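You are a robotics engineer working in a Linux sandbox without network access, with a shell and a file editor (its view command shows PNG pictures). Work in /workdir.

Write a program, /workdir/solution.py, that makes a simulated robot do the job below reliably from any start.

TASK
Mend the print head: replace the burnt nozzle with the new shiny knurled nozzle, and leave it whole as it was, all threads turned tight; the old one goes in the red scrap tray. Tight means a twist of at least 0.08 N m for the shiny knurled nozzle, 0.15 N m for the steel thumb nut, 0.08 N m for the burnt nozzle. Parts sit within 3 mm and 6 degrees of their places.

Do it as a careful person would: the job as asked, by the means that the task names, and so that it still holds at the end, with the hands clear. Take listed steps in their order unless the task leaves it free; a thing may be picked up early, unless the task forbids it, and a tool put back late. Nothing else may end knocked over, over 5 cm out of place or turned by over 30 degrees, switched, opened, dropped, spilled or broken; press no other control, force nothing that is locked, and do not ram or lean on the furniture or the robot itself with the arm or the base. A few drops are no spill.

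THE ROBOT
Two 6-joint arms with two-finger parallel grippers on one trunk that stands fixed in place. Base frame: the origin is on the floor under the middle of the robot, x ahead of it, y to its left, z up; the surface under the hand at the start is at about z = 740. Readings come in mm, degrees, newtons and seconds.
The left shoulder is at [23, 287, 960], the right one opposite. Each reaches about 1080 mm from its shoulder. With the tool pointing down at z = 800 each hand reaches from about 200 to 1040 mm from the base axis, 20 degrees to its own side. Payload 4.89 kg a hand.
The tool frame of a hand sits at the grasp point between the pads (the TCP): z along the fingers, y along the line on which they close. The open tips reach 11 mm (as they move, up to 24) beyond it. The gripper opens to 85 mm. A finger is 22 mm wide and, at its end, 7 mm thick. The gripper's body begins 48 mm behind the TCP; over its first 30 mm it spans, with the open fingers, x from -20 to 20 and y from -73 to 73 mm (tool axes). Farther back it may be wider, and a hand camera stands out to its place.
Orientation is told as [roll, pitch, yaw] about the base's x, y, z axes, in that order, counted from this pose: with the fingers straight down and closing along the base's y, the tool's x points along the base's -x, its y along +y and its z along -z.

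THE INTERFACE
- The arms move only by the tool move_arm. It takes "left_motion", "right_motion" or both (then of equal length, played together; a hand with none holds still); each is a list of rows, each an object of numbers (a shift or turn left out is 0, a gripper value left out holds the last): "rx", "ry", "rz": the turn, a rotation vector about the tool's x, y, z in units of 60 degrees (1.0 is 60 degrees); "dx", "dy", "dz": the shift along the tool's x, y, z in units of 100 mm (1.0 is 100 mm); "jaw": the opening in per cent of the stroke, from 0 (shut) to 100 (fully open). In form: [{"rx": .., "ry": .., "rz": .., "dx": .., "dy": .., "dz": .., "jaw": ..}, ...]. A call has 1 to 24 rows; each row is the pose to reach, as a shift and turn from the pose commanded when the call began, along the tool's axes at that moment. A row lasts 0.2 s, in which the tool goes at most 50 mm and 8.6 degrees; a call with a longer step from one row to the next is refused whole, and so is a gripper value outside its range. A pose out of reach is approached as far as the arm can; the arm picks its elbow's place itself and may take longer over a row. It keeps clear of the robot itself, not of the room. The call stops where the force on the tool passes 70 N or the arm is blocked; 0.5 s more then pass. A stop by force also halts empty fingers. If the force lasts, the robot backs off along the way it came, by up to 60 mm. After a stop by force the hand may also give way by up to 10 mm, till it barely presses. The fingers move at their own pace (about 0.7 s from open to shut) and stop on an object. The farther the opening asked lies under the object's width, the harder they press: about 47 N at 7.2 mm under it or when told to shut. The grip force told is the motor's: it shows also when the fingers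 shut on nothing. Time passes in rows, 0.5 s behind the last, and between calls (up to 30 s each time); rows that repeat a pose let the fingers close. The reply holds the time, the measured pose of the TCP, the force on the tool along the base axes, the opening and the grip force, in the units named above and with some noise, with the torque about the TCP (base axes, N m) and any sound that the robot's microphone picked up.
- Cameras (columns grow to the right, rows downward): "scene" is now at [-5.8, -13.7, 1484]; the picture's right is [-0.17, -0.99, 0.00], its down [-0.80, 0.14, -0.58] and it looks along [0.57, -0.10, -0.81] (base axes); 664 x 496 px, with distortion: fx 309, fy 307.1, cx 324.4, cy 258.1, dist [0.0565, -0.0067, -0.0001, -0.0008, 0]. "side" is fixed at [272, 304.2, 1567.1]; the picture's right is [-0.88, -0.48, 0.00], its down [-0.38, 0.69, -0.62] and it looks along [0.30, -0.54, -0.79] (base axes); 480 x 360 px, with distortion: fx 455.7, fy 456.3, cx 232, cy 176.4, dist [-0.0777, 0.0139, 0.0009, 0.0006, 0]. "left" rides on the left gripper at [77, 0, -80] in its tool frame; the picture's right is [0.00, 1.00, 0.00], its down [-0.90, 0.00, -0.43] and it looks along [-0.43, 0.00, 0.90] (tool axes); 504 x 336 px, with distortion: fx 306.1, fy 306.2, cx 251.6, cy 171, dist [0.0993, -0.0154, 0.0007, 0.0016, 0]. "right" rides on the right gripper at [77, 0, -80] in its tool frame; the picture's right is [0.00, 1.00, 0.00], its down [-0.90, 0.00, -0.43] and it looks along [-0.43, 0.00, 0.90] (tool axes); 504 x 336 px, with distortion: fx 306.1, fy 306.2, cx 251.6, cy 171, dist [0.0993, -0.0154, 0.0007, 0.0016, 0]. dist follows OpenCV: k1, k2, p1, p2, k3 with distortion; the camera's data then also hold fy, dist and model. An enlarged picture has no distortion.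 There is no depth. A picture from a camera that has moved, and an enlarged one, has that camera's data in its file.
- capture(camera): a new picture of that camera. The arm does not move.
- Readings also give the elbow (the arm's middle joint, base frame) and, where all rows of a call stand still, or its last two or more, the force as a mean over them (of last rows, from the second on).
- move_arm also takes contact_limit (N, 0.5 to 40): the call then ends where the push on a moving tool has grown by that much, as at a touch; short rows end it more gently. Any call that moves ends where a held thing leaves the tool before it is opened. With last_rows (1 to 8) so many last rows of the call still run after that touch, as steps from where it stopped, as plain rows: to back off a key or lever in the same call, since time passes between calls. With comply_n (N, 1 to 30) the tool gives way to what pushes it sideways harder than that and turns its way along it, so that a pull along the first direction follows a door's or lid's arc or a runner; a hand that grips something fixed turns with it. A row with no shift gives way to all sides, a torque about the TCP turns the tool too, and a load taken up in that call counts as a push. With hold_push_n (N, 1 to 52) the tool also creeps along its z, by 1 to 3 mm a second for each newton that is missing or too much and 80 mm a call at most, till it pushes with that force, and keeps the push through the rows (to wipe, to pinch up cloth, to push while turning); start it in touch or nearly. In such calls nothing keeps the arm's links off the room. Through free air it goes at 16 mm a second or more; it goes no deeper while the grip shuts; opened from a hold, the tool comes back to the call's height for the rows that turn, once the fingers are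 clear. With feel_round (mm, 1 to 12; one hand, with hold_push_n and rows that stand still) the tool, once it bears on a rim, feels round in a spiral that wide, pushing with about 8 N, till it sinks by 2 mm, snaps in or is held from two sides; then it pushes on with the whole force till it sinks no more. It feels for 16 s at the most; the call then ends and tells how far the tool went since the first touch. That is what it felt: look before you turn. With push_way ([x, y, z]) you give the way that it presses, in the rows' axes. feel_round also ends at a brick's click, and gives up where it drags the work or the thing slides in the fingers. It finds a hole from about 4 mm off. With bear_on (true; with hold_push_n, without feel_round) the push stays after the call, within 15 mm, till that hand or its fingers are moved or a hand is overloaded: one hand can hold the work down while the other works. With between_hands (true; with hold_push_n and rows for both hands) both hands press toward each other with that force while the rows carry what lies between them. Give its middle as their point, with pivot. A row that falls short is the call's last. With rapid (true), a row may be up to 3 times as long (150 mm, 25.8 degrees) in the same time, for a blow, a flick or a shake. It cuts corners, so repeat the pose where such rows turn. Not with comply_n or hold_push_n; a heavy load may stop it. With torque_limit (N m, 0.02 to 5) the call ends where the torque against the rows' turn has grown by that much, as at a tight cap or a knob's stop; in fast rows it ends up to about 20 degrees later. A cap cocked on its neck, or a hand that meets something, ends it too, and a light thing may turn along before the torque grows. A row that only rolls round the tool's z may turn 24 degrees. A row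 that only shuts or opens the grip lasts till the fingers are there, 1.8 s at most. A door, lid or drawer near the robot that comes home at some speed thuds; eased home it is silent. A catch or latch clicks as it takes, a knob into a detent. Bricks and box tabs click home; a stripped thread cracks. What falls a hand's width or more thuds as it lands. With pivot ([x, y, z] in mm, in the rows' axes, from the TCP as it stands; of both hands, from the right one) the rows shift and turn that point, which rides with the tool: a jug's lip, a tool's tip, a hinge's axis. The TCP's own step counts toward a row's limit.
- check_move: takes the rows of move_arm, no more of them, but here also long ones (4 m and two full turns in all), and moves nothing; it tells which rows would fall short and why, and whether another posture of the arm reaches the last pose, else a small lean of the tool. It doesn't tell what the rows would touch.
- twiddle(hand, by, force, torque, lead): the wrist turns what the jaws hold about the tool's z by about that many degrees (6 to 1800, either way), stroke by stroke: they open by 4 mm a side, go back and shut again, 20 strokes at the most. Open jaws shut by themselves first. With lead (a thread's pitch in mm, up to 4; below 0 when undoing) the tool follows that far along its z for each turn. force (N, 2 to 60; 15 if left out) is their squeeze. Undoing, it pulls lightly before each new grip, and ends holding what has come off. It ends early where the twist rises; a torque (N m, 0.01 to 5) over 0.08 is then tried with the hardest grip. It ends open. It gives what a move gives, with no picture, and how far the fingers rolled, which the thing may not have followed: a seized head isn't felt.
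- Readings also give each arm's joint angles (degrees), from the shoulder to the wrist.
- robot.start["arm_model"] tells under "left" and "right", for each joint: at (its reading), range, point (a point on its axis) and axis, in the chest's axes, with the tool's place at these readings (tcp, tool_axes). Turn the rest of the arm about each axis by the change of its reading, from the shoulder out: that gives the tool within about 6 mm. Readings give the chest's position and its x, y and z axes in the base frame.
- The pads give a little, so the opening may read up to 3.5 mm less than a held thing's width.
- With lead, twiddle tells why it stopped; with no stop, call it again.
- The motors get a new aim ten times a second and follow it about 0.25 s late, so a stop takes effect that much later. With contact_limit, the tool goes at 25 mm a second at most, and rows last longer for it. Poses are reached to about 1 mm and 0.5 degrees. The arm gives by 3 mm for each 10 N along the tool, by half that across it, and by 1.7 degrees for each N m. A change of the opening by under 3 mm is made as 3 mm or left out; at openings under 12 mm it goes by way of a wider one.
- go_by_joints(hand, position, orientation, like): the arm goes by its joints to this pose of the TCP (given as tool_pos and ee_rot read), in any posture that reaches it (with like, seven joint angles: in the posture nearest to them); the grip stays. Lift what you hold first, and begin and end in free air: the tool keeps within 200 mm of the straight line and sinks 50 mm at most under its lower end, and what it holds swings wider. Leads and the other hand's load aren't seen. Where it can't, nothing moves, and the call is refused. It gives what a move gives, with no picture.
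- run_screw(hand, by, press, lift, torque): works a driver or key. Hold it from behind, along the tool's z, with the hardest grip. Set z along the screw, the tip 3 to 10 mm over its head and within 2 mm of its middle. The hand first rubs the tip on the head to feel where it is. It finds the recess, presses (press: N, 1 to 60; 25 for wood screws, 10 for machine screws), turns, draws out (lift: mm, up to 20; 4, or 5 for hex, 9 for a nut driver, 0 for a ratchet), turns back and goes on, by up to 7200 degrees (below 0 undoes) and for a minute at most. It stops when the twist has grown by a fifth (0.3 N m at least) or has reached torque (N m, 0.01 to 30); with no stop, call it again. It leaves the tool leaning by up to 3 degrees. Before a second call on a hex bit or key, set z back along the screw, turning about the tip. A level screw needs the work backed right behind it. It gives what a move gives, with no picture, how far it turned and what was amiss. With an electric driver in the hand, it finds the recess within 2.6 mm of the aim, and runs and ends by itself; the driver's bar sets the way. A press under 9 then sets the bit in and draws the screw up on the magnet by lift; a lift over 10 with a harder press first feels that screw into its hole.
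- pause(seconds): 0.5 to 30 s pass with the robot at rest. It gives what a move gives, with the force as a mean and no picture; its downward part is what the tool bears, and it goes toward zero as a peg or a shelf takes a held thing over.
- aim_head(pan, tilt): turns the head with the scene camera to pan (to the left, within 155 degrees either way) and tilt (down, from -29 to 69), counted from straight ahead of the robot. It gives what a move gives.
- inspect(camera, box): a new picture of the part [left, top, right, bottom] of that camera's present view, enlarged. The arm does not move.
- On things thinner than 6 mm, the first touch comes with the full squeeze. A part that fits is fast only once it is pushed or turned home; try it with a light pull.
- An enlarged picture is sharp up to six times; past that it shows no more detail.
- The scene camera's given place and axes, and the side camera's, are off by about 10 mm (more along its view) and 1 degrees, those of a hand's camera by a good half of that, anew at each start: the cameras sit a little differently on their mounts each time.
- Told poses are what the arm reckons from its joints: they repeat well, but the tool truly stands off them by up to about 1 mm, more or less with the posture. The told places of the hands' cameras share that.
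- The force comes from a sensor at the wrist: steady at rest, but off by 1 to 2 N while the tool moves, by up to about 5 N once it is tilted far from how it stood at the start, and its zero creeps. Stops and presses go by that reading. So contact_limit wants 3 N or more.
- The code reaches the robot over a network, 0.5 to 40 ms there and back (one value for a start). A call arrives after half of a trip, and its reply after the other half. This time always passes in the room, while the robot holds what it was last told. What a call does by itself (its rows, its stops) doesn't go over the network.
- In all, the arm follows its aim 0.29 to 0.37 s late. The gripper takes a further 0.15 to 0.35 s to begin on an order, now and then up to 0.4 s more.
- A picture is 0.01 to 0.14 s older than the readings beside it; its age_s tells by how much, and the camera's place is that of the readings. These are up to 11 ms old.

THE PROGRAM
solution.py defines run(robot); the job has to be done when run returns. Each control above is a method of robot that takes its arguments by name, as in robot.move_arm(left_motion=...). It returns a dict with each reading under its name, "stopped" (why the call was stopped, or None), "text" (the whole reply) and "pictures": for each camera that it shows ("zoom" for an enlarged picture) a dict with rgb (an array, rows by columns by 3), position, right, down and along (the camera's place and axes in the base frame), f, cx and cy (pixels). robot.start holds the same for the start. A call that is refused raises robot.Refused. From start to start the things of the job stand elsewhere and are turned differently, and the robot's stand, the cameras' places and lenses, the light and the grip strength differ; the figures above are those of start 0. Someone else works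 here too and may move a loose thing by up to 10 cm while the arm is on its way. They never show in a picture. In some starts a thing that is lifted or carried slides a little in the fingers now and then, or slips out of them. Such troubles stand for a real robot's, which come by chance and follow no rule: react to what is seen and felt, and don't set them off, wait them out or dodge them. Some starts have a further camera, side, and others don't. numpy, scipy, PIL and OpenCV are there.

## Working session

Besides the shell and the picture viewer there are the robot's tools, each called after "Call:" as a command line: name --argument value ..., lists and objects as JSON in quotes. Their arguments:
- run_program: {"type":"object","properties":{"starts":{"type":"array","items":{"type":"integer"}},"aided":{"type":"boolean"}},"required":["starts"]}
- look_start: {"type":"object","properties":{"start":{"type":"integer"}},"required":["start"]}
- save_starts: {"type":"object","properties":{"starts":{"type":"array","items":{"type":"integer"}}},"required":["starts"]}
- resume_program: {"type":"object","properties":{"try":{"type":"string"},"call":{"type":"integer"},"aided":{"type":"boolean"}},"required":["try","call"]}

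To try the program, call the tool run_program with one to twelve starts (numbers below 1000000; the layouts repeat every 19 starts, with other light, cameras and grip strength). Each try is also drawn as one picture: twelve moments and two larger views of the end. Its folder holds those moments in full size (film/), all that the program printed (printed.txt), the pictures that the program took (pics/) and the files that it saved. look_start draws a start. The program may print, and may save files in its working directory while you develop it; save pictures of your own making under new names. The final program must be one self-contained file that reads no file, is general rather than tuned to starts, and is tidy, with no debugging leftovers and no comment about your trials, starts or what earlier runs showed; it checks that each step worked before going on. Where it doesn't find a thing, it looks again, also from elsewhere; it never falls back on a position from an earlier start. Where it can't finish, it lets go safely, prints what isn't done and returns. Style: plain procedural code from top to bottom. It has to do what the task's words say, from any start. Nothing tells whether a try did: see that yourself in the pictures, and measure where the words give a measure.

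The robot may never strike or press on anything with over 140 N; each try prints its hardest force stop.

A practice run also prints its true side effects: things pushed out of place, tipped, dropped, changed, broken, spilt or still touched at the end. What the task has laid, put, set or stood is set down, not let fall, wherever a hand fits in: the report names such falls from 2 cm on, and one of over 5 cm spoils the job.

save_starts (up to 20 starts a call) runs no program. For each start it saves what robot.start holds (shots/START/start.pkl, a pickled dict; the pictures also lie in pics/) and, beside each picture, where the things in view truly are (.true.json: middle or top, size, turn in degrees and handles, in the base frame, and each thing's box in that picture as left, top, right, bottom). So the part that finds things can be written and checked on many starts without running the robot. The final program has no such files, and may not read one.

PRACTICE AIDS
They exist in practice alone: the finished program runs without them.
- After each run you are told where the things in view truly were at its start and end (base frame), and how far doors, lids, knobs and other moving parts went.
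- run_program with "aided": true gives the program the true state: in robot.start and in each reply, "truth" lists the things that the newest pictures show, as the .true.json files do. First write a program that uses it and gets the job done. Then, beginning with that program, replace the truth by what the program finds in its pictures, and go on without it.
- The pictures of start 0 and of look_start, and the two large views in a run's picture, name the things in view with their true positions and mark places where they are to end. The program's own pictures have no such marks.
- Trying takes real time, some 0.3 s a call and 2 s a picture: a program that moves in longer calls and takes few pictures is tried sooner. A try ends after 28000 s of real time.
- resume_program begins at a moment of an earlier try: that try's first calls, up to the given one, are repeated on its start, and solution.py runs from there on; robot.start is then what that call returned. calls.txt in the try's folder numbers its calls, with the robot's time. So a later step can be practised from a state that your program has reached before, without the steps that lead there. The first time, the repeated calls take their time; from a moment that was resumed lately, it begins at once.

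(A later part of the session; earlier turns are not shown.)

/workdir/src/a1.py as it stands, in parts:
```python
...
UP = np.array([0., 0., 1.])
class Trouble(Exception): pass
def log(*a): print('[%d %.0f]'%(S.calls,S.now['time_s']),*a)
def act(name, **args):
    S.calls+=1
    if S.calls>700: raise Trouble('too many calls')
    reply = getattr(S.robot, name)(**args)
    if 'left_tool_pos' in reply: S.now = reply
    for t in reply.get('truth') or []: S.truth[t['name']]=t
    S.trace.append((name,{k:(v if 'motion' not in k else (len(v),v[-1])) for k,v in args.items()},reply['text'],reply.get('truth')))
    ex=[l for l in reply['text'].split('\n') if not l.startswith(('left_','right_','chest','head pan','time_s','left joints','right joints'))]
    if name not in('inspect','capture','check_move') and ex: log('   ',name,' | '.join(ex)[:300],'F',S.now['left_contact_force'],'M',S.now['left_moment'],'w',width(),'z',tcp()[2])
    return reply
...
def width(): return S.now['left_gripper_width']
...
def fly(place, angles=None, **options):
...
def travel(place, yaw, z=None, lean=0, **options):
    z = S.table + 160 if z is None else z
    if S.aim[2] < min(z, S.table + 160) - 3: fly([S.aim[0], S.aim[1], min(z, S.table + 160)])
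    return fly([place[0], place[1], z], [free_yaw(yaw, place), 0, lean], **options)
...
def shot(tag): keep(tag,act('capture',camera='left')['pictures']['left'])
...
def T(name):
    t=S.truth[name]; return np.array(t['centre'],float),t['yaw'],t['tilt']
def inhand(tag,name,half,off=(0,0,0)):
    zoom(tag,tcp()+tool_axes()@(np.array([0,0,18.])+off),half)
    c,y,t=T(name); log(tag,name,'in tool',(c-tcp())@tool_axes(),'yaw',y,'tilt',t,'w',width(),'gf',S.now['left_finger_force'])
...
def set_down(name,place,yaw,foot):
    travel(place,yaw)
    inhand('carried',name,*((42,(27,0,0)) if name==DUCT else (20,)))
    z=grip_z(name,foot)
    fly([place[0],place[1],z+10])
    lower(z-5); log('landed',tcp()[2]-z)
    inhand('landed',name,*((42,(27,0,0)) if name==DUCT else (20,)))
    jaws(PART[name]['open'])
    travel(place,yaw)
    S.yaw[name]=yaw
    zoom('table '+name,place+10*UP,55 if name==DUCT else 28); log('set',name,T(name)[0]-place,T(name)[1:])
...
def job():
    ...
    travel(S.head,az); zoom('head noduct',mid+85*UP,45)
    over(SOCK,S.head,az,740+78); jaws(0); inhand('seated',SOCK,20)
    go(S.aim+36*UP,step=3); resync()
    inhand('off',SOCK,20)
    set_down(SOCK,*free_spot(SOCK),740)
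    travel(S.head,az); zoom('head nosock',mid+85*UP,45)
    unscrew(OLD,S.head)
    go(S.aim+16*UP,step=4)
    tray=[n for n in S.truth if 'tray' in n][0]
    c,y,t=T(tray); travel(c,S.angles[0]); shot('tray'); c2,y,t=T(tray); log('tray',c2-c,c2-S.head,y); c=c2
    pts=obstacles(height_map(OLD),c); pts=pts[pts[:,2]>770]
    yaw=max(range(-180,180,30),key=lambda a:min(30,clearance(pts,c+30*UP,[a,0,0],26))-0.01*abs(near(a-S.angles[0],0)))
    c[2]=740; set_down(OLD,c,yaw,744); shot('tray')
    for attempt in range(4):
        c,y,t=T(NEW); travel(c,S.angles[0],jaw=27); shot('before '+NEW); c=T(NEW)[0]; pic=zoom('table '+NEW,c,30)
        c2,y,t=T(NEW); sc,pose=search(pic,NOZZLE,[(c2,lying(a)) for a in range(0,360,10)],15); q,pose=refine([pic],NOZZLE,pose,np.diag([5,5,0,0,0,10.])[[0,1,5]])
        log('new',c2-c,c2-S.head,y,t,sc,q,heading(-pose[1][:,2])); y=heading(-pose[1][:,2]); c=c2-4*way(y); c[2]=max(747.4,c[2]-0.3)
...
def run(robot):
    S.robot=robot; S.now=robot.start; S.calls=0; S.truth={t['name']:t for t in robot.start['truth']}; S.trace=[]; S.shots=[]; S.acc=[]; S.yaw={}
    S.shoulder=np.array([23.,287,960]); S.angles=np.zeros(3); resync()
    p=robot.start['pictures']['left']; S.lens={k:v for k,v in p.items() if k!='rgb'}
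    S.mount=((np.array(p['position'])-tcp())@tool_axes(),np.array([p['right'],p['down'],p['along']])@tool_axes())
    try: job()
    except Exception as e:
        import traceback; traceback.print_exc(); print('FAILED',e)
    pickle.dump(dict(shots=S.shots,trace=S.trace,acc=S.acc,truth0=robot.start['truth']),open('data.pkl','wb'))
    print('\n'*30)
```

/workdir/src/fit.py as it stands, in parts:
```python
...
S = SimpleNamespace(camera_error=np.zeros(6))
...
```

```bash
cd /workdir; python - <<'E'
s=open('/workdir/src/a1.py').read()
s=s.replace("tray=[n for n in S.truth if 'tray' in n][0]","tray='scrap tray'")
s=s.replace("def log(*a): print('[%d %.0f]'%(S.calls,S.now['time_s']),*a)","LOG=open('log.txt','w')\ndef log(*a): print('[%d %.0f]'%(S.calls,S.now['time_s']),*a,file=LOG,flush=True)")
s=s.replace("    print('\\n'*30)\n","")
s=s.replace("' | '.join(ex)[:300]","' | '.join(ex).replace('the force on the tool changed by as much as was asked; the commanded pose now lies on the row\\'s line, as far along as the tool got','touch')[:300]")
s=s.replace("""    travel(place,yaw)
    inhand('carried',name""","""    r=travel(place,yaw)
    if width()<5:
        S.yaw[name]=yaw; fly(S.aim+60*UP,jaw=85); shot('dropped '+name); log('DROPPED',name,T(name)); return
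    inhand('carried',name""")
open('/workdir/src/a1.py','w').write(s)
E
cat src/fit.py src/a1.py > solution.py; python -c "import solution"; sed -n 1,60p runs/015_start3/printed.txt | cut -c1-250
```

```text
[26 36]     move_arm stopped in row 9 (left hand): the force on the tool changed by as much as was asked; the commanded pose now lies on the row's line, as far along as the tool got F [-0.4, 0.5, 1.4] M [-0.03, 0.01, 0.02] w 0.0 z 858.1
[26 36] touch [614.6 -41.3 858.1] [-0.4, 0.5, 1.4]
[27 38] touch [614.6 -41.3 858.1] [0.0, 0.5, 0.6]
[32 43] over steel thumb nut [ 0.7  -0.3  -0.29]
[33 109]     twiddle fingers rolled: -870.0 | strokes: 6 F [-0.2, 0.1, 0.0] M [-0.01, -0.01, 0.01] w 32.5 z 853.7
[34 184]     twiddle fingers rolled: -900.0 | strokes: 6 F [0.4, 0.2, -0.2] M [-0.02, 0.07, 0.02] w 33.2 z 855.8
[35 229]     twiddle fingers rolled: -540.0 | strokes: 4 | stopped: it has come off its thread and is still held F [0.2, 0.1, -0.6] M [0.0, 0.01, 0.0] w 21.1 z 862.9
[36 229] off steel thumb nut in tool [-0.14 -0.14 25.9 ] yaw 50.0 tilt 1 w 21.1 gf 57.5
[38 230] off hard steel thumb nut in tool [-0.14 -0.14 25.9 ] yaw 50.0 tilt 1 w 21.1 gf 57.2
[38 230] spot steel thumb nut [-90. -32.   0.] (30, np.float64(50.0), np.float64(14.90529151921495))
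[41 234] carried steel thumb nut in tool [-0.84 -0.1  25.1 ] yaw -44.0 tilt 1 w 21.1 gf 57.2
[43 238]     move_arm stopped in row 9 (left hand): the force on the tool changed by as much as was asked; the commanded pose now lies on the row's line, as far along as the tool got F [-0.1, -0.1, 0.7] M [0.03, -0.03, 0.01] w 21.1 z 773.0
[43 238] landed 1.6083333333333485
[44 238] landed steel thumb nut in tool [-0.73  0.36 25.  ] yaw -44.0 tilt 1 w 21.1 gf 57.4
[48 242] set steel thumb nut [1. 0. 7.] (-44.0, 0)
[53 249] over cooling duct [-0.5 -0.9  0. ]
[55 250] seated cooling duct in tool [21.86 -0.81 17.22] yaw -90.0 tilt 0 w 40.0 gf 57.8
[56 253] spot cooling duct [-90.  34.   0.] (0, np.float64(50.0), np.float64(15.945218719101975))
[58 257]     move_arm heard: thud | stopped in row 13 (left hand): the held thing left the tool; the commanded pose is now the measured one F [0.0, -0.2, 0.0] M [0.03, -0.01, 0.02] w 0.0 z 899.9
[59 257] carried cooling duct in tool [ -3.23  32.47 147.01] yaw 165.0 tilt 7 w 0.0 gf 21.8
[61 262] landed -4.300000000000068
[62 262] landed cooling duct in tool [-5.38 32.01 13.91] yaw 164.0 tilt 0 w 0.0 gf 29.8
[66 266] set cooling duct [10. 49. 10.] (153.0, 0)
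[71 272] over silicone sock [0.5  0.6  0.02]
[73 274] seated silicone sock in tool [ 0.19 -0.19 18.8 ] yaw -90.0 tilt 0 w 26.0 gf 57.7
[74 277]     move_arm heard: pop F [-0.1, -0.1, -0.6] M [0.02, 0.0, 0.01] w 26.0 z 885.9
[75 277] off silicone sock in tool [ 0.5  -0.27 18.9 ] yaw -90.0 tilt 0 w 26.0 gf 58.1
[75 277] spot silicone sock [  16. -132.    0.] (90, np.float64(50.0), np.float64(13.60147050873544))
[78 282] carried silicone sock in tool [ 0.1  0.2 18.8] yaw 27.0 tilt 0 w 26.0 gf 57.7
[80 286]     move_arm stopped in row 10 (left hand): the force on the tool changed by as much as was asked; the commanded pose now lies on the row's line, as far along as the tool got F [-0.3, 0.0, 1.0] M [0.03, -0.04, 0.03] w 26.0 z 771.8
[80 286] landed 0.22499999999990905
[81 286] landed silicone sock in tool [ 0.2 -0.4 18.8] yaw 27.0 tilt 0 w 26.0 gf 57.3
[85 290] set silicone sock [ 1.  0. 12.] (27.0, 0)
[90 298] over burnt nozzle [ 0.5 -0.6 -0.8]
[91 372]     twiddle fingers rolled: -871.0 | strokes: 7 F [-0.2, 0.3, 0.0] M [-0.04, -0.02, 0.04] w 22.0 z 856.8
[92 431]     twiddle fingers rolled: -720.0 | strokes: 5 | stopped: it has come off its thread and is still held F [0.0, 0.1, -0.1] M [0.0, 0.0, 0.0] w 14.9 z 864.3
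[93 431] off burnt nozzle in tool [-0.28 -0.12 24.31] yaw 64.0 tilt 1 w 14.9 gf 57.6
[95 432] off hard burnt nozzle in tool [-0.28 -0.12 24.31] yaw 64.0 tilt 1 w 14.9 gf 57.5
Traceback (most recent call last):
  File "solution.py", line 444, in run
    try: job()
         ~~~^^
  File "solution.py", line 389, in job
    c,y,t=T(tray); travel(c,S.angles[0]); shot('tray'); c2,y,t=T(tray); log('tray',c2-c,c2-S.head,y); c=c2
          ~^^^^^^
  File "solution.py", line 241, in T
    t=S.truth[name]; return np.array(t['centre'],float),t['yaw'],t['tilt']
                                     ~^^^^^^^^^^
KeyError: 'centre'
FAILED 'centre'
```

Call:
run_program --starts '[0,3,13,14,15,16,17,18]' --aided true

```text
start 0: the program ran to its end; ended at 926 s after 251 calls; force stops 0; side effects: none; picture: runs/016_start0/film.png
truly, at the start (base frame, mm): cooling duct middle [565.0, -60.0, 824.0], turned -90.0 degrees; shiny knurled nozzle middle [604.0, -88.0, 753.0], turned -50.0 degrees; silicone sock middle [565.0, -37.0, 831.0], turned -90.0 degrees; steel thumb nut middle [565.0, -91.0, 826.0], turned -90.0 degrees; burnt nozzle middle [565.0, -37.0, 831.0], turned -90.0 degrees; red scrap tray top [463.0, -44.0, 744.0], turned 38.0 degrees; sun gear middle [492.0, -280.0, 776.0], turned -90.0 degrees; hand crank middle [490.0, -377.0, 757.0], turned -94.0 degrees; ring gear middle [610.0, -290.0, 746.0], turned -90.0 degrees; planet gear middle [423.0, -395.0, 751.0], turned -68.0 degrees; planet gear middle [423.0, -320.0, 751.0], turned -79.0 degrees; gearbox base middle [605.0, -476.0, 769.0], turned -90.0 degrees; planet gear middle [423.0, -245.0, 751.0], turned -90.0 degrees; shaft cap middle [490.0, -550.0, 747.0], turned 90.0 degrees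; nozzle stand middle [450.0, -145.0, 752.0], turned -90.0 degrees; skate bearing middle [420.0, -579.0, 755.0], turned -90.0 degrees
truly, at the end (base frame, mm): cooling duct middle [566.0, -60.0, 824.0], turned -91.0 degrees; shiny knurled nozzle middle [565.0, -37.0, 831.0], turned 71.0 degrees; silicone sock middle [565.0, -37.0, 831.0], turned -88.0 degrees; steel thumb nut middle [565.0, -91.0, 826.0], turned -87.0 degrees; burnt nozzle middle [462.0, -44.0, 761.0], turned -59.0 degrees; red scrap tray top [463.0, -44.0, 744.0], turned 38.0 degrees; scrap tray middle [463.0, -44.0, 752.0], turned 38.0 degrees; nozzle stand middle [450.0, -145.0, 752.0], turned -90.0 degrees; print head leaflet middle [817.0, -123.0, 873.0], turned -86.0 degrees; sun gear middle [492.0, -280.0, 776.0], turned -90.0 degrees; planet gear middle [423.0, -245.0, 751.0], turned -90.0 degrees; ring gear middle [610.0, -290.0, 746.0], turned -90.0 degrees; skate bearing middle [420.0, -579.0, 755.0], turned -90.0 degrees; skate bearing middle [420.0, -633.0, 755.0], turned -90.0 degrees; shaft cap middle [490.0, -550.0, 747.0], turned 90.0 degrees; brass thumb nut middle [495.0, -615.0, 748.0], turned 90.0 degrees

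start 3: the program ran to its end; ended at 859 s after 228 calls; force stops 0; side effects: none; picture: runs/016_start3/film.png
truly, at the start (base frame, mm): cooling duct middle [615.0, -10.0, 824.0], turned -90.0 degrees; shiny knurled nozzle middle [567.0, -96.0, 747.0], turned 179.0 degrees; silicone sock middle [615.0, 13.0, 831.0], turned -90.0 degrees; steel thumb nut middle [615.0, -41.0, 826.0], turned -90.0 degrees; burnt nozzle middle [615.0, 13.0, 831.0], turned -90.0 degrees; red scrap tray top [632.0, 106.0, 744.0], turned -90.0 degrees; sun gear middle [542.0, -230.0, 776.0], turned -90.0 degrees; planet gear middle [473.0, -270.0, 751.0], turned -79.0 degrees; hand crank middle [540.0, -327.0, 757.0], turned -94.0 degrees; planet gear middle [473.0, -195.0, 751.0], turned -90.0 degrees; ring gear middle [660.0, -240.0, 746.0], turned -90.0 degrees; planet gear middle [473.0, -345.0, 751.0], turned -68.0 degrees; nozzle stand middle [500.0, -95.0, 752.0], turned -90.0 degrees; gearbox base middle [655.0, -426.0, 769.0], turned -90.0 degrees; scrap tray middle [632.0, 106.0, 752.0], turned -90.0 degrees; shaft cap middle [540.0, -500.0, 747.0], turned 90.0 degrees
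truly, at the end (base frame, mm): cooling duct middle [615.0, -9.0, 824.0], turned -90.0 degrees; shiny knurled nozzle middle [615.0, 13.0, 831.0], turned 49.0 degrees; silicone sock middle [615.0, 13.0, 831.0], turned -90.0 degrees; steel thumb nut middle [615.0, -41.0, 826.0], turned -107.0 degrees; burnt nozzle middle [633.0, 104.0, 760.0], turned -148.0 degrees; red scrap tray top [632.0, 106.0, 744.0], turned -90.0 degrees; scrap tray middle [632.0, 106.0, 752.0], turned -90.0 degrees; nozzle stand middle [500.0, -95.0, 752.0], turned -90.0 degrees; print head leaflet middle [866.0, -75.0, 873.0], turned -92.0 degrees; sun gear middle [542.0, -230.0, 776.0], turned -90.0 degrees; planet gear middle [473.0, -195.0, 751.0], turned -90.0 degrees; ring gear middle [660.0, -240.0, 746.0], turned -90.0 degrees; skate bearing middle [470.0, -583.0, 755.0], turned -90.0 degrees; skate bearing middle [470.0, -529.0, 755.0], turned -90.0 degrees; bearing stand middle [470.0, -610.0, 748.0], turned -90.0 degrees; planet gear middle [473.0, -270.0, 751.0], turned -79.0 degrees

start 13: the program ran to its end; ended at 681 s after 213 calls; force stops 0; side effects: none; picture: runs/016_start13/film.png
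truly, at the start (base frame, mm): cooling duct middle [515.0, 140.0, 824.0], turned -90.0 degrees; shiny knurled nozzle middle [570.0, 14.0, 747.0], turned 111.0 degrees; silicone sock middle [515.0, 163.0, 831.0], turned -90.0 degrees; steel thumb nut middle [515.0, 109.0, 826.0], turned -90.0 degrees; red scrap tray top [417.0, 147.0, 744.0], turned -152.0 degrees; ring gear middle [560.0, -90.0, 746.0], turned -90.0 degrees; sun gear middle [442.0, -80.0, 776.0], turned -90.0 degrees; gearbox base middle [555.0, -276.0, 769.0], turned -90.0 degrees; hand crank middle [440.0, -177.0, 757.0], turned -94.0 degrees; print head leaflet middle [760.0, 83.0, 873.0], turned -91.0 degrees; gearbox leaflet middle [779.0, -365.0, 873.0], turned -90.0 degrees; planet gear middle [373.0, -120.0, 751.0], turned -79.0 degrees; planet gear middle [373.0, -195.0, 751.0], turned -68.0 degrees; planet gear middle [373.0, -45.0, 751.0], turned -90.0 degrees; shaft cap middle [440.0, -350.0, 747.0], turned 90.0 degrees; nozzle stand middle [400.0, 55.0, 752.0], turned -90.0 degrees
truly, at the end (base frame, mm): cooling duct middle [516.0, 141.0, 824.0], turned -91.0 degrees; shiny knurled nozzle middle [515.0, 163.0, 831.0], turned 55.0 degrees; silicone sock middle [515.0, 163.0, 831.0], turned -93.0 degrees; steel thumb nut middle [438.0, -13.0, 747.0], turned -16.0 degrees; burnt nozzle middle [417.0, 147.0, 761.0], turned -74.0 degrees; red scrap tray top [417.0, 147.0, 744.0], turned -152.0 degrees; print head leaflet middle [760.0, 83.0, 873.0], turned -91.0 degrees; scrap tray middle [417.0, 147.0, 752.0], turned -152.0 degrees; nozzle stand middle [400.0, 55.0, 752.0], turned -90.0 degrees; ring gear middle [560.0, -90.0, 746.0], turned -90.0 degrees; sun gear middle [442.0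, -80.0, 776.0], turned -90.0 degrees; brass thumb nut middle [445.0, -475.0, 748.0], turned 90.0 degrees; planet gear middle [373.0, -45.0, 751.0], turned -90.0 degrees; skate bearing middle [370.0, -433.0, 755.0], turned -90.0 degrees; bearing stand middle [370.0, -460.0, 748.0], turned -90.0 degrees; brass thumb nut middle [445.0, -415.0, 748.0], turned 90.0 degrees
Traceback (most recent call last):
  File "solution.py", line 447, in run
    try: job()
         ~~~^^
  File "solution.py", line 440, in job
    screw(NUT,S.stud,0.22)
    ~~~~~^^^^^^^^^^^^^^^^^
  File "solution.py", line 331, in screw
    zoom('screwed',place+90*UP,25); log(T(name)[0]-S.head,tcp()-place)
    ~~~~^^^^^^^^^^^^^^^^^^^^^^^^^^
  File "solution.py", line 240, in zoom
    pic=act('inspect',camera='left',box=box)['pictures']['zoom']; keep(tag,pic); return pic
        ~~~^^^^^^^^^^^^^^^^^^^^^^^^^^^^^^^^^
  File "solution.py", line 167, in act
    reply = getattr(S.robot, name)(**args)
Refused: -40 is not a number from 0 to 504
FAILED -40 is not a number from 0 to 504

start 14: the program ran to its end; ended at 890 s after 252 calls; force stops 0; side effects: none; picture: runs/016_start14/film.png
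truly, at the start (base frame, mm): cooling duct middle [565.0, -10.0, 824.0], turned -90.0 degrees; shiny knurled nozzle middle [619.0, -122.0, 747.0], turned -40.0 degrees; silicone sock middle [565.0, 13.0, 831.0], turned -90.0 degrees; steel thumb nut middle [565.0, -41.0, 826.0], turned -90.0 degrees; burnt nozzle middle [565.0, 13.0, 831.0], turned -90.0 degrees; red scrap tray top [445.0, 80.0, 744.0], turned -90.0 degrees; sun gear middle [492.0, -230.0, 776.0], turned -90.0 degrees; planet gear middle [423.0, -195.0, 751.0], turned -90.0 degrees; ring gear middle [610.0, -240.0, 746.0], turned -90.0 degrees; nozzle stand middle [450.0, -95.0, 752.0], turned -90.0 degrees; planet gear middle [423.0, -270.0, 751.0], turned -79.0 degrees; hand crank middle [490.0, -327.0, 757.0], turned -94.0 degrees; planet gear middle [423.0, -345.0, 751.0], turned -68.0 degrees; print head leaflet middle [823.0, -72.0, 873.0], turned -86.0 degrees; scrap tray middle [445.0, 80.0, 752.0], turned -90.0 degrees; gearbox base middle [605.0, -426.0, 769.0], turned -90.0 degrees
truly, at the end (base frame, mm): cooling duct middle [565.0, -9.0, 824.0], turned -90.0 degrees; shiny knurled nozzle middle [565.0, 13.0, 831.0], turned 57.0 degrees; silicone sock middle [565.0, 13.0, 831.0], turned -91.0 degrees; steel thumb nut middle [565.0, -41.0, 826.0], turned -98.0 degrees; burnt nozzle middle [446.0, 80.0, 761.0], turned 31.0 degrees; red scrap tray top [445.0, 80.0, 744.0], turned -90.0 degrees; nozzle stand middle [450.0, -95.0, 752.0], turned -90.0 degrees; scrap tray middle [445.0, 80.0, 752.0], turned -90.0 degrees; print head leaflet middle [823.0, -72.0, 873.0], turned -86.0 degrees; sun gear middle [492.0, -230.0, 776.0], turned -90.0 degrees; planet gear middle [423.0,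 -195.0, 751.0], turned -90.0 degrees; ring gear middle [610.0, -240.0, 746.0], turned -90.0 degrees; skate bearing middle [420.0, -583.0, 755.0], turned -90.0 degrees; skate bearing middle [420.0, -529.0, 755.0], turned -90.0 degrees; bearing stand middle [420.0, -610.0, 748.0], turned -90.0 degrees; brass thumb nut middle [495.0, -565.0, 748.0], turned 90.0 degrees

start 15: the program ran to its end; ended at 843 s after 226 calls; force stops 0; side effects: none; picture: runs/016_start15/film.png
truly, at the start (base frame, mm): cooling duct middle [565.0, -10.0, 824.0], turned -90.0 degrees; shiny knurled nozzle middle [664.0, 5.0, 747.0], turned 112.0 degrees; silicone sock middle [565.0, 13.0, 831.0], turned -90.0 degrees; steel thumb nut middle [565.0, -41.0, 826.0], turned -90.0 degrees; burnt nozzle middle [565.0, 13.0, 831.0], turned -90.0 degrees; red scrap tray top [462.0, 48.0, 744.0], turned -132.0 degrees; sun gear middle [492.0, -230.0, 776.0], turned -90.0 degrees; ring gear middle [610.0, -240.0, 746.0], turned -90.0 degrees; scrap tray middle [462.0, 48.0, 752.0], turned -132.0 degrees; hand crank middle [490.0, -327.0, 757.0], turned -94.0 degrees; planet gear middle [423.0, -195.0, 751.0], turned -90.0 degrees; planet gear middle [423.0, -270.0, 751.0], turned -79.0 degrees; planet gear middle [423.0, -345.0, 751.0], turned -68.0 degrees; nozzle stand middle [450.0, -95.0, 752.0], turned -90.0 degrees; print head leaflet middle [825.0, -77.0, 873.0], turned -91.0 degrees; gearbox base middle [605.0, -426.0, 769.0], turned -90.0 degrees
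truly, at the end (base frame, mm): cooling duct middle [566.0, -10.0, 824.0], turned -90.0 degrees; shiny knurled nozzle middle [565.0, 13.0, 831.0], turned 60.0 degrees; silicone sock middle [565.0, 13.0, 831.0], turned -91.0 degrees; steel thumb nut middle [565.0, -41.0, 826.0], turned -97.0 degrees; burnt nozzle middle [461.0, 48.0, 761.0], turned -60.0 degrees; red scrap tray top [462.0, 48.0, 744.0], turned -132.0 degrees; scrap tray middle [462.0, 48.0, 752.0], turned -132.0 degrees; nozzle stand middle [450.0, -95.0, 752.0], turned -90.0 degrees; print head leaflet middle [825.0, -77.0, 873.0], turned -91.0 degrees; sun gear middle [492.0, -230.0, 776.0], turned -90.0 degrees; planet gear middle [423.0, -195.0, 751.0], turned -90.0 degrees; ring gear middle [610.0, -240.0, 746.0], turned -90.0 degrees; skate bearing middle [420.0, -583.0, 755.0], turned -90.0 degrees; skate bearing middle [420.0, -529.0, 755.0], turned -90.0 degrees; bearing stand middle [420.0, -610.0, 748.0], turned -90.0 degrees; brass thumb nut middle [495.0, -565.0, 748.0], turned 90.0 degrees

start 16: the program ran to its end; ended at 962 s after 277 calls; force stops 0; side effects: none; picture: runs/016_start16/film.png
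truly, at the start (base frame, mm): cooling duct middle [515.0, -10.0, 824.0], turned -90.0 degrees; shiny knurled nozzle middle [481.0, -113.0, 747.0], turned -7.0 degrees; silicone sock middle [515.0, 13.0, 831.0], turned -90.0 degrees; steel thumb nut middle [515.0, -41.0, 826.0], turned -90.0 degrees; burnt nozzle middle [515.0, 13.0, 831.0], turned -90.0 degrees; red scrap tray top [384.0, 21.0, 744.0], turned 5.0 degrees; sun gear middle [442.0, -230.0, 776.0], turned -90.0 degrees; ring gear middle [560.0, -240.0, 746.0], turned -90.0 degrees; hand crank middle [440.0, -327.0, 757.0], turned -94.0 degrees; planet gear middle [373.0, -195.0, 751.0], turned -90.0 degrees; planet gear middle [373.0, -270.0, 751.0], turned -79.0 degrees; nozzle stand middle [400.0, -95.0, 752.0], turned -90.0 degrees; planet gear middle [373.0, -345.0, 751.0], turned -68.0 degrees; gearbox base middle [555.0, -426.0, 769.0], turned -90.0 degrees; scrap tray middle [384.0, 21.0, 752.0], turned 5.0 degrees; print head leaflet middle [808.0, -66.0, 873.0], turned -90.0 degrees
truly, at the end (base frame, mm): cooling duct middle [515.0, -9.0, 824.0], turned -90.0 degrees; shiny knurled nozzle middle [515.0, 13.0, 831.0], turned 76.0 degrees; silicone sock middle [515.0, 13.0, 831.0], turned -90.0 degrees; steel thumb nut middle [515.0, -41.0, 826.0], turned -95.0 degrees; burnt nozzle middle [384.0, 21.0, 761.0], turned 63.0 degrees; red scrap tray top [384.0, 21.0, 744.0], turned 5.0 degrees; scrap tray middle [384.0, 21.0, 752.0], turned 5.0 degrees; nozzle stand middle [400.0, -95.0, 752.0], turned -90.0 degrees; sun gear middle [442.0, -230.0, 776.0], turned -90.0 degrees; planet gear middle [373.0, -195.0, 751.0], turned -90.0 degrees; ring gear middle [560.0, -240.0, 746.0], turned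 -90.0 degrees; print head leaflet middle [808.0, -66.0, 873.0], turned -90.0 degrees; skate bearing middle [370.0, -583.0, 755.0], turned -90.0 degrees; skate bearing middle [370.0, -529.0, 755.0], turned -90.0 degrees; brass thumb nut middle [445.0, -565.0, 748.0], turned 90.0 degrees; brass thumb nut middle [445.0, -625.0, 748.0], turned 90.0 degrees

start 17: the program ran to its end; ended at 904 s after 250 calls; force stops 0; side effects: none; picture: runs/016_start17/film.png
truly, at the start (base frame, mm): cooling duct middle [665.0, -60.0, 824.0], turned -90.0 degrees; shiny knurled nozzle middle [557.0, -65.0, 747.0], turned -150.0 degrees; silicone sock middle [665.0, -37.0, 831.0], turned -90.0 degrees; steel thumb nut middle [665.0, -91.0, 826.0], turned -90.0 degrees; burnt nozzle middle [665.0, -37.0, 831.0], turned -90.0 degrees; red scrap tray top [758.0, -93.0, 744.0], turned 169.0 degrees; sun gear middle [592.0, -280.0, 776.0], turned -90.0 degrees; planet gear middle [523.0, -245.0, 751.0], turned -90.0 degrees; planet gear middle [523.0, -320.0, 751.0], turned -79.0 degrees; nozzle stand middle [550.0, -145.0, 752.0], turned -90.0 degrees; hand crank middle [590.0, -377.0, 757.0], turned -94.0 degrees; planet gear middle [523.0, -395.0, 751.0], turned -68.0 degrees; ring gear middle [710.0, -290.0, 746.0], turned -90.0 degrees; scrap tray middle [758.0, -93.0, 752.0], turned 169.0 degrees; gearbox base middle [705.0, -476.0, 769.0], turned -90.0 degrees; shaft cap middle [590.0, -550.0, 747.0], turned 90.0 degrees
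truly, at the end (base frame, mm): cooling duct middle [666.0, -59.0, 824.0], turned -91.0 degrees; shiny knurled nozzle middle [665.0, -37.0, 831.0], turned 69.0 degrees; silicone sock middle [665.0, -37.0, 831.0], turned -90.0 degrees; steel thumb nut middle [665.0, -91.0, 826.0], turned -112.0 degrees; burnt nozzle middle [759.0, -93.0, 761.0], turned 62.0 degrees; red scrap tray top [758.0, -93.0, 744.0], turned 169.0 degrees; scrap tray middle [758.0, -93.0, 752.0], turned 169.0 degrees; nozzle stand middle [550.0, -145.0, 752.0], turned -90.0 degrees; print head leaflet middle [929.0, -115.0, 873.0], turned -90.0 degrees; sun gear middle [592.0, -280.0, 776.0], turned -90.0 degrees; planet gear middle [523.0, -245.0, 751.0], turned -90.0 degrees; ring gear middle [710.0, -290.0, 746.0], turned -90.0 degrees; skate bearing middle [520.0, -579.0, 755.0], turned -90.0 degrees; skate bearing middle [520.0, -633.0, 755.0], turned -90.0 degrees; planet gear middle [523.0, -320.0, 751.0], turned -79.0 degrees; bearing stand middle [520.0, -660.0, 748.0], turned -90.0 degrees

start 18: the program ran to its end; ended at 913 s after 253 calls; force stops 0; side effects: none; picture: runs/016_start18/film.png
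truly, at the start (base frame, mm): cooling duct middle [465.0, -10.0, 824.0], turned -90.0 degrees; shiny knurled nozzle middle [411.0, 123.0, 747.0], turned 65.0 degrees; silicone sock middle [465.0, 13.0, 831.0], turned -90.0 degrees; steel thumb nut middle [465.0, -41.0, 826.0], turned -90.0 degrees; burnt nozzle middle [465.0, 13.0, 831.0], turned -90.0 degrees; red scrap tray top [345.0, 80.0, 744.0], turned -90.0 degrees; ring gear middle [510.0, -240.0, 746.0], turned -90.0 degrees; print head leaflet middle [756.0, -73.0, 873.0], turned -87.0 degrees; sun gear middle [392.0, -230.0, 776.0], turned -90.0 degrees; nozzle stand middle [350.0, -95.0, 752.0], turned -90.0 degrees; planet gear middle [323.0, -195.0, 751.0], turned -90.0 degrees; hand crank middle [390.0, -327.0, 757.0], turned -94.0 degrees; planet gear middle [323.0, -270.0, 751.0], turned -79.0 degrees
truly, at the end (base frame, mm): cooling duct middle [465.0, -10.0, 824.0], turned -88.0 degrees; shiny knurled nozzle middle [465.0, 13.0, 831.0], turned 58.0 degrees; silicone sock middle [465.0, 13.0, 831.0], turned -88.0 degrees; steel thumb nut middle [465.0, -41.0, 826.0], turned -94.0 degrees; burnt nozzle middle [345.0, 80.0, 761.0], turned 33.0 degrees; red scrap tray top [345.0, 80.0, 744.0], turned -90.0 degrees; nozzle stand middle [350.0, -95.0, 752.0], turned -90.0 degrees; scrap tray middle [345.0, 80.0, 752.0], turned -90.0 degrees; sun gear middle [392.0, -230.0, 776.0], turned -90.0 degrees; planet gear middle [323.0, -195.0, 751.0], turned -90.0 degrees; ring gear middle [510.0, -240.0, 746.0], turned -90.0 degrees; print head leaflet middle [756.0, -73.0, 873.0], turned -87.0 degrees; brass thumb nut middle [395.0, -565.0, 748.0], turned 90.0 degrees; skate bearing middle [320.0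, -583.0, 755.0], turned -90.0 degrees; skate bearing middle [320.0, -529.0, 755.0], turned -90.0 degrees; brass thumb nut middle [395.0, -625.0, 748.0], turned 90.0 degrees
```

```bash
cd /workdir; for s in 0 3 13 14 15 16 17 18; do echo "== $s"; grep -E "thud|left the tool|DROP|MOVED|proof|heard|rose|new \[|tray|grasp|inserted [-0-9]" runs/016_start$s/log.txt | cut -c1-215; done
```

```text
== 0
[75 301]     move_arm heard: pop F [-0.5, -0.9, 0.0] M [0.12, -0.07, 0.01] w 25.8 z 886.1
[101 466] tray [0. 0. 0.] [-102.   -7.   12.] 38.0
[114 479] new [0. 0. 0.] [ 39. -51.  13.] -50.0 90 0.4531143 0.49441255867271994 -141.37271420317612
[114 479] grasp (np.float64(-9.181734171979233), array([607.89, -85.39, 772.62]), array([-171.37,    0.  ,  -20.  ]), np.float64(0.6182658280207676), False)
[137 511] new [0. 0. 0.] [-95.  96.   7.] 44.0 90 0.53789437 0.5931904539242734 -47.35633362520416
[137 511] grasp (10.0, array([464.11,  65.4 , 765.  ]), array([-47.36,   0.  ,   0.  ]), np.float64(26.690456005278175), True)
[156 535] inserted -8.0 (array([565., -37., 835.]), 71.0, 0)
[168 665]     twiddle fingers rolled: 306.0 | strokes: 6 | stopped: the twist at the wrist rose to the torque asked for F [-0.2, -0.9, 0.7] M [0.13, -0.02, 0.02] w 22.4 z 854.5
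[175 673] proof [0.17, 0.2, 0.26, 0.25, 0.21] 47.1 15.0 (array([565., -37., 831.]), 71.0, 0)
[198 705]     move_arm heard: snap | stopped in row 16 (left hand): touch F [-1.2, -1.1, 3.5] M [0.22, -0.02, 0.01] w 9.2 z 867.5
[239 912]     twiddle fingers rolled: 200.0 | strokes: 4 | stopped: the twist at the wrist rose to the torque asked for F [-0.2, -0.4, 0.6] M [0.06, -0.02, 0.02] w 32.3 z 853.6
[246 920] proof [0.31, 0.41, 0.48, 0.4, 0.25] 46.7 22.1 (array([565., -91., 826.]), -87.0, 0)
== 3
[74 283]     move_arm heard: pop F [0.1, 0.0, -0.3] M [0.0, 0.02, 0.0] w 26.0 z 885.8
[99 442] tray [0. 0. 0.] [17. 93. 12.] -90.0
[113 458] new [0. 0. 0.] [ -48. -109.    7.] 179.0 90 0.47526386 0.5304664699438038 178.59089123026027
[113 458] grasp (np.float64(5.690691300256027), array([575.7 , -96.21, 765.  ]), array([-181.41,    0.  ,    0.  ]), np.float64(5.690691300256027), True)
[133 488] inserted -9.800000000000068 (array([615.,  13., 835.]), 49.0, 0)
[145 609]     twiddle fingers rolled: 384.0 | strokes: 5 | stopped: the twist at the wrist rose to the torque asked for F [0.0, -0.2, 0.1] M [0.0, 0.02, 0.03] w 22.3 z 854.8
[152 617] proof [0.14, 0.25, 0.26, 0.23, 0.1] 57.2 14.9 (array([615.,  13., 831.]), 49.0, 0)
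[170 641]     move_arm heard: snap F [-4.5, 2.7, 19.8] M [0.11, 0.14, 0.03] w 26.0 z 850.7
[216 846]     twiddle fingers rolled: 204.0 | strokes: 4 | stopped: the twist at the wrist rose to the torque asked for F [-0.1, 0.3, -0.1] M [-0.05, 0.0, 0.0] w 31.9 z 853.3
[223 854] proof [0.3, 0.35, 0.31, 0.33, 0.25] 57.3 22.0 (array([615., -41., 826.]), -107.0, 0)
== 13
[75 289]     move_arm heard: pop F [0.5, -0.3, -0.4] M [0.05, 0.06, -0.03] w 25.2 z 886.1
[100 436] tray [0. 0. 0.] [-98. -16.  12.] -152.0
[113 450] new [0. 0. 0.] [  55. -149.    7.] 111.0 90 0.5314129 0.5731745652551921 112.96827496015953
[113 450] grasp (10.0, array([573.39,   5.99, 765.  ]), array([112.97,   0.  ,   0.  ]), np.float64(11.309334278635438), True)
[132 476] inserted -9.800000000000068 (array([515., 163., 835.]), 55.0, 0)
[144 597]     twiddle fingers rolled: 383.0 | strokes: 5 | stopped: the twist at the wrist rose to the torque asked for F [0.1, -0.5, 0.8] M [0.09, 0.01, 0.0] w 22.3 z 854.2
[151 604] proof [0.1, 0.13, 0.26, 0.21, 0.13] 43.8 14.8 (array([515., 163., 831.]), 55.0, 0)
[174 634]     move_arm heard: snap | stopped in row 15 (left hand): touch F [0.3, 0.1, 2.7] M [-0.03, 0.03, 0.01] w 10.4 z 866.9
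== 14
[75 288]     move_arm heard: pop F [-0.4, 0.2, -1.0] M [-0.03, -0.05, -0.04] w 25.9 z 885.4
[100 446] tray [0. 0. 0.] [-120.   67.   12.] -90.0
[113 457] new [0. 0. 0.] [  54. -135.    7.] -40.0 90 0.5785298 0.586436016306659 -41.49700964403581
[113 457] grasp (5.0, array([ 619.38, -122.62,  765.  ]), array([135.83,   0.  ,   0.  ]), np.float64(24.154663401417064), False)
[136 486] new [0. 0. 0.] [  55. -132.    8.] 22.0 90 0.56896096 0.5899890821666252 113.03972141298202
[136 486] grasp (10.0, array([ 623.4 , -127.01,  765.3 ]), array([113.04,   0.  ,   0.  ]), np.float64(25.108506259073575), True)
[156 513] inserted -8.700000000000045 (array([565.,  13., 835.]), 57.0, 0)
[168 636]     twiddle fingers rolled: 361.0 | strokes: 5 | stopped: the twist at the wrist rose to the torque asked for F [-1.0, -0.5, -0.8] M [0.08, -0.15, 0.0] w 22.4 z 854.2
[175 643] proof [0.15, 0.15, 0.22, 0.2, 0.16] 49.2 14.7 (array([565.,  13., 831.]), 57.0, 0)
[198 672]     move_arm heard: snap | stopped in row 16 (left hand): touch F [-1.7, 0.6, -0.4] M [-0.07, -0.26, 0.01] w 9.1 z 867.2
[240 878]     twiddle fingers rolled: 202.0 | strokes: 4 | stopped: the twist at the wrist rose to the torque asked for F [-0.8, 0.3, 0.4] M [-0.01, -0.11, 0.0] w 32.5 z 852.2
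[247 885] proof [0.31, 0.23, 0.31, 0.15, 0.15] 48.6 22.0 (array([565., -41., 826.]), -98.0, 0)
== 15
[74 277]     move_arm heard: pop F [-0.5, 0.3, 0.0] M [-0.08, -0.06, -0.01] w 25.9 z 885.7
[99 432] tray [0. 0. 0.] [-103.   35.   12.] -132.0
[112 446] new [0. 0. 0.] [99. -8.  7.] 112.0 90 0.48557928 0.532167771077437 113.23270483557312
[112 446] grasp (np.float64(4.232051281039104), array([667.43,  -2.99, 765.  ]), array([113.23,   0.  ,   0.  ]), np.float64(4.232051281039104), True)
[131 471] inserted -9.300000000000068 (array([565.,  13., 835.]), 60.0, 0)
[143 593]     twiddle fingers rolled: 383.0 | strokes: 5 | stopped: the twist at the wrist rose to the torque asked for F [-0.4, 0.2, -0.9] M [-0.07, -0.05, 0.0] w 22.4 z 854.7
[150 600] proof [0.09, 0.14, 0.18, 0.23, 0.2] 44.0 14.7 (array([565.,  13., 831.]), 60.0, 0)
[173 630]     move_arm heard: snap | stopped in row 16 (left hand): touch F [-0.1, 0.1, 1.5] M [-0.07, -0.09, 0.01] w 9.4 z 867.3
[214 830]     twiddle fingers rolled: 182.0 | strokes: 4 | stopped: the twist at the wrist rose to the torque asked for F [-1.8, 0.5, -0.4] M [-0.09, -0.22, -0.01] w 32.5 z 851.9
[221 838] proof [0.27, 0.31, 0.35, 0.2, 0.12] 44.0 22.0 (array([565., -41., 826.]), -97.0, 0)
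== 16
[76 305]     move_arm heard: pop F [0.1, 0.0, -0.2] M [-0.01, 0.01, -0.01] w 26.0 z 885.8
[102 472] tray [0. 0. 0.] [-131.    8.   12.] 5.0
[115 483] new [0. 0. 0.] [ -34. -126.    7.] -7.0 90 0.52262694 0.5693716001772731 -8.546830808743382
[115 483] grasp (3.1999999999999993, array([ 472.37, -112.93,  765.  ]), array([6.45, 0.  , 0.  ]), np.float64(17.392559273439062), False)
[137 512] new [0. 0. 0.] [ -35. -140.    8.] 166.0 90 0.49799666 0.6418811173157187 -104.01544810472501
[137 512] grasp (5.0, array([ 479.83, -127.68,  765.3 ]), array([75.98,  0.  ,  0.  ]), np.float64(11.300000000000075), False)
[161 544] new [0. 0. 0.] [ -36. -131.    8.] 166.0 90 0.5509134 0.6084545837977062 76.97070892112664
[161 544] grasp (10.0, array([ 477.04, -126.48,  765.3 ]), array([76.97,  0.  ,  0.  ]), np.float64(11.300000000000075), True)
[181 573] inserted -10.300000000000068 (array([515.,  13., 835.]), 76.0, 0)
[193 699]     twiddle fingers rolled: 380.0 | strokes: 5 | stopped: the twist at the wrist rose to the torque asked for F [-0.2, 0.1, -0.1] M [-0.03, -0.02, 0.03] w 22.0 z 855.0
[200 707] proof [0.16, 0.16, 0.15, 0.15, 0.2] 57.9 14.8 (array([515.,  13., 831.]), 76.0, 0)
[223 736]     move_arm heard: snap | stopped in row 16 (left hand): touch F [-0.2, 0.4, 1.3] M [-0.04, -0.02, 0.03] w 9.2 z 867.3
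[265 948]     twiddle fingers rolled: 205.0 | strokes: 4 | stopped: the twist at the wrist rose to the torque asked for F [-0.3, 0.1, -0.1] M [-0.05, -0.05, 0.03] w 33.2 z 851.3
[272 956] proof [0.28, 0.3, 0.39, 0.29, 0.43] 57.5 21.6 (array([515., -41., 826.]), -95.0, 0)
== 17
[74 286]     move_arm heard: pop F [0.0, 0.0, -1.1] M [-0.02, -0.02, -0.02] w 25.9 z 885.3
[99 448] tray [0. 0. 0.] [ 93. -56.  12.] 169.0
[112 460] new [0. 0. 0.] [-108.  -28.    7.] -150.0 90 0.49620968 0.36159506929638796 -147.0842396751152
[112 460] grasp (5.0, array([556.41, -65.38, 765.  ]), array([32.92,  0.  ,  0.  ]), np.float64(15.472594275131144), False)
[135 490] new [0. 0. 0.] [-89. -31.   7.] 110.0 90 0.5419151 0.4291774874063375 21.158072170177867
[135 490] grasp (10.0, array([567.89, -71.14, 765.  ]), array([21.16,  0.  ,  0.  ]), np.float64(12.79543935644514), True)
[155 518] inserted -9.5 (array([665., -37., 835.]), 69.0, 0)
[167 642]     twiddle fingers rolled: 381.0 | strokes: 5 | stopped: the twist at the wrist rose to the torque asked for F [0.7, -0.4, -0.7] M [0.05, 0.09, -0.01] w 22.3 z 854.5
[174 650] proof [0.15, 0.14, 0.18, 0.12, 0.16] 47.8 14.8 (array([665., -37., 831.]), 69.0, 0)
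[197 684]     move_arm heard: snap | stopped in row 16 (left hand): touch F [-0.5, 0.1, 3.3] M [0.07, 0.05, 0.01] w 9.6 z 867.0
[238 890]     twiddle fingers rolled: 200.0 | strokes: 4 | stopped: the twist at the wrist rose to the torque asked for F [0.1, 0.2, -0.8] M [-0.02, 0.0, -0.01] w 32.4 z 854.5
[245 898] proof [0.39, 0.36, 0.38, 0.24, 0.2] 48.0 21.6 (array([665., -91., 826.]), -112.0, 0)
== 18
[75 289]     move_arm heard: pop F [0.4, -0.2, -0.3] M [0.02, 0.06, -0.01] w 26.1 z 886.4
[100 449] tray [0. 0. 0.] [-120.   67.   12.] -90.0
[113 460] new [0. 0. 0.] [-54. 110.   7.] 65.0 90 0.527651 0.5968144646136176 65.53939278200664
[113 460] grasp (np.float64(1.6468467084900853), array([412.33, 122.99, 765.  ]), array([-129.46,    0.  ,    0.  ]), np.float64(8.446846708490085), False)
[137 494] new [0. 0. 0.] [-29.  87.   8.] -161.0 90 0.5848927 0.587559827062756 -72.51965263241497
[137 494] grasp (10.0, array([433.39, 108.3 , 765.3 ]), array([-72.52,   0.  ,   0.  ]), np.float64(14.624388414235119), True)
[157 525] inserted -9.900000000000091 (array([465.,  13., 835.]), 58.0, 0)
[169 649]     twiddle fingers rolled: 386.0 | strokes: 5 | stopped: the twist at the wrist rose to the torque asked for F [0.5, -0.9, -0.3] M [0.11, 0.1, 0.01] w 22.2 z 855.3
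[176 657] proof [0.15, 0.15, 0.24, 0.24, 0.19] 43.0 14.8 (array([465.,  13., 831.]), 58.0, 0)
[199 688]     move_arm heard: snap | stopped in row 16 (left hand): touch F [0.8, -0.4, 0.9] M [0.08, 0.17, 0.02] w 9.8 z 867.0
[241 900]     twiddle fingers rolled: 200.0 | strokes: 4 | stopped: the twist at the wrist rose to the torque asked for F [0.4, -0.1, -1.0] M [0.01, 0.09, 0.0] w 33.1 z 853.3
[248 908] proof [0.23, 0.22, 0.35, 0.24, 0.28] 42.9 21.8 (array([465., -41., 826.]), -94.0, 0)
```

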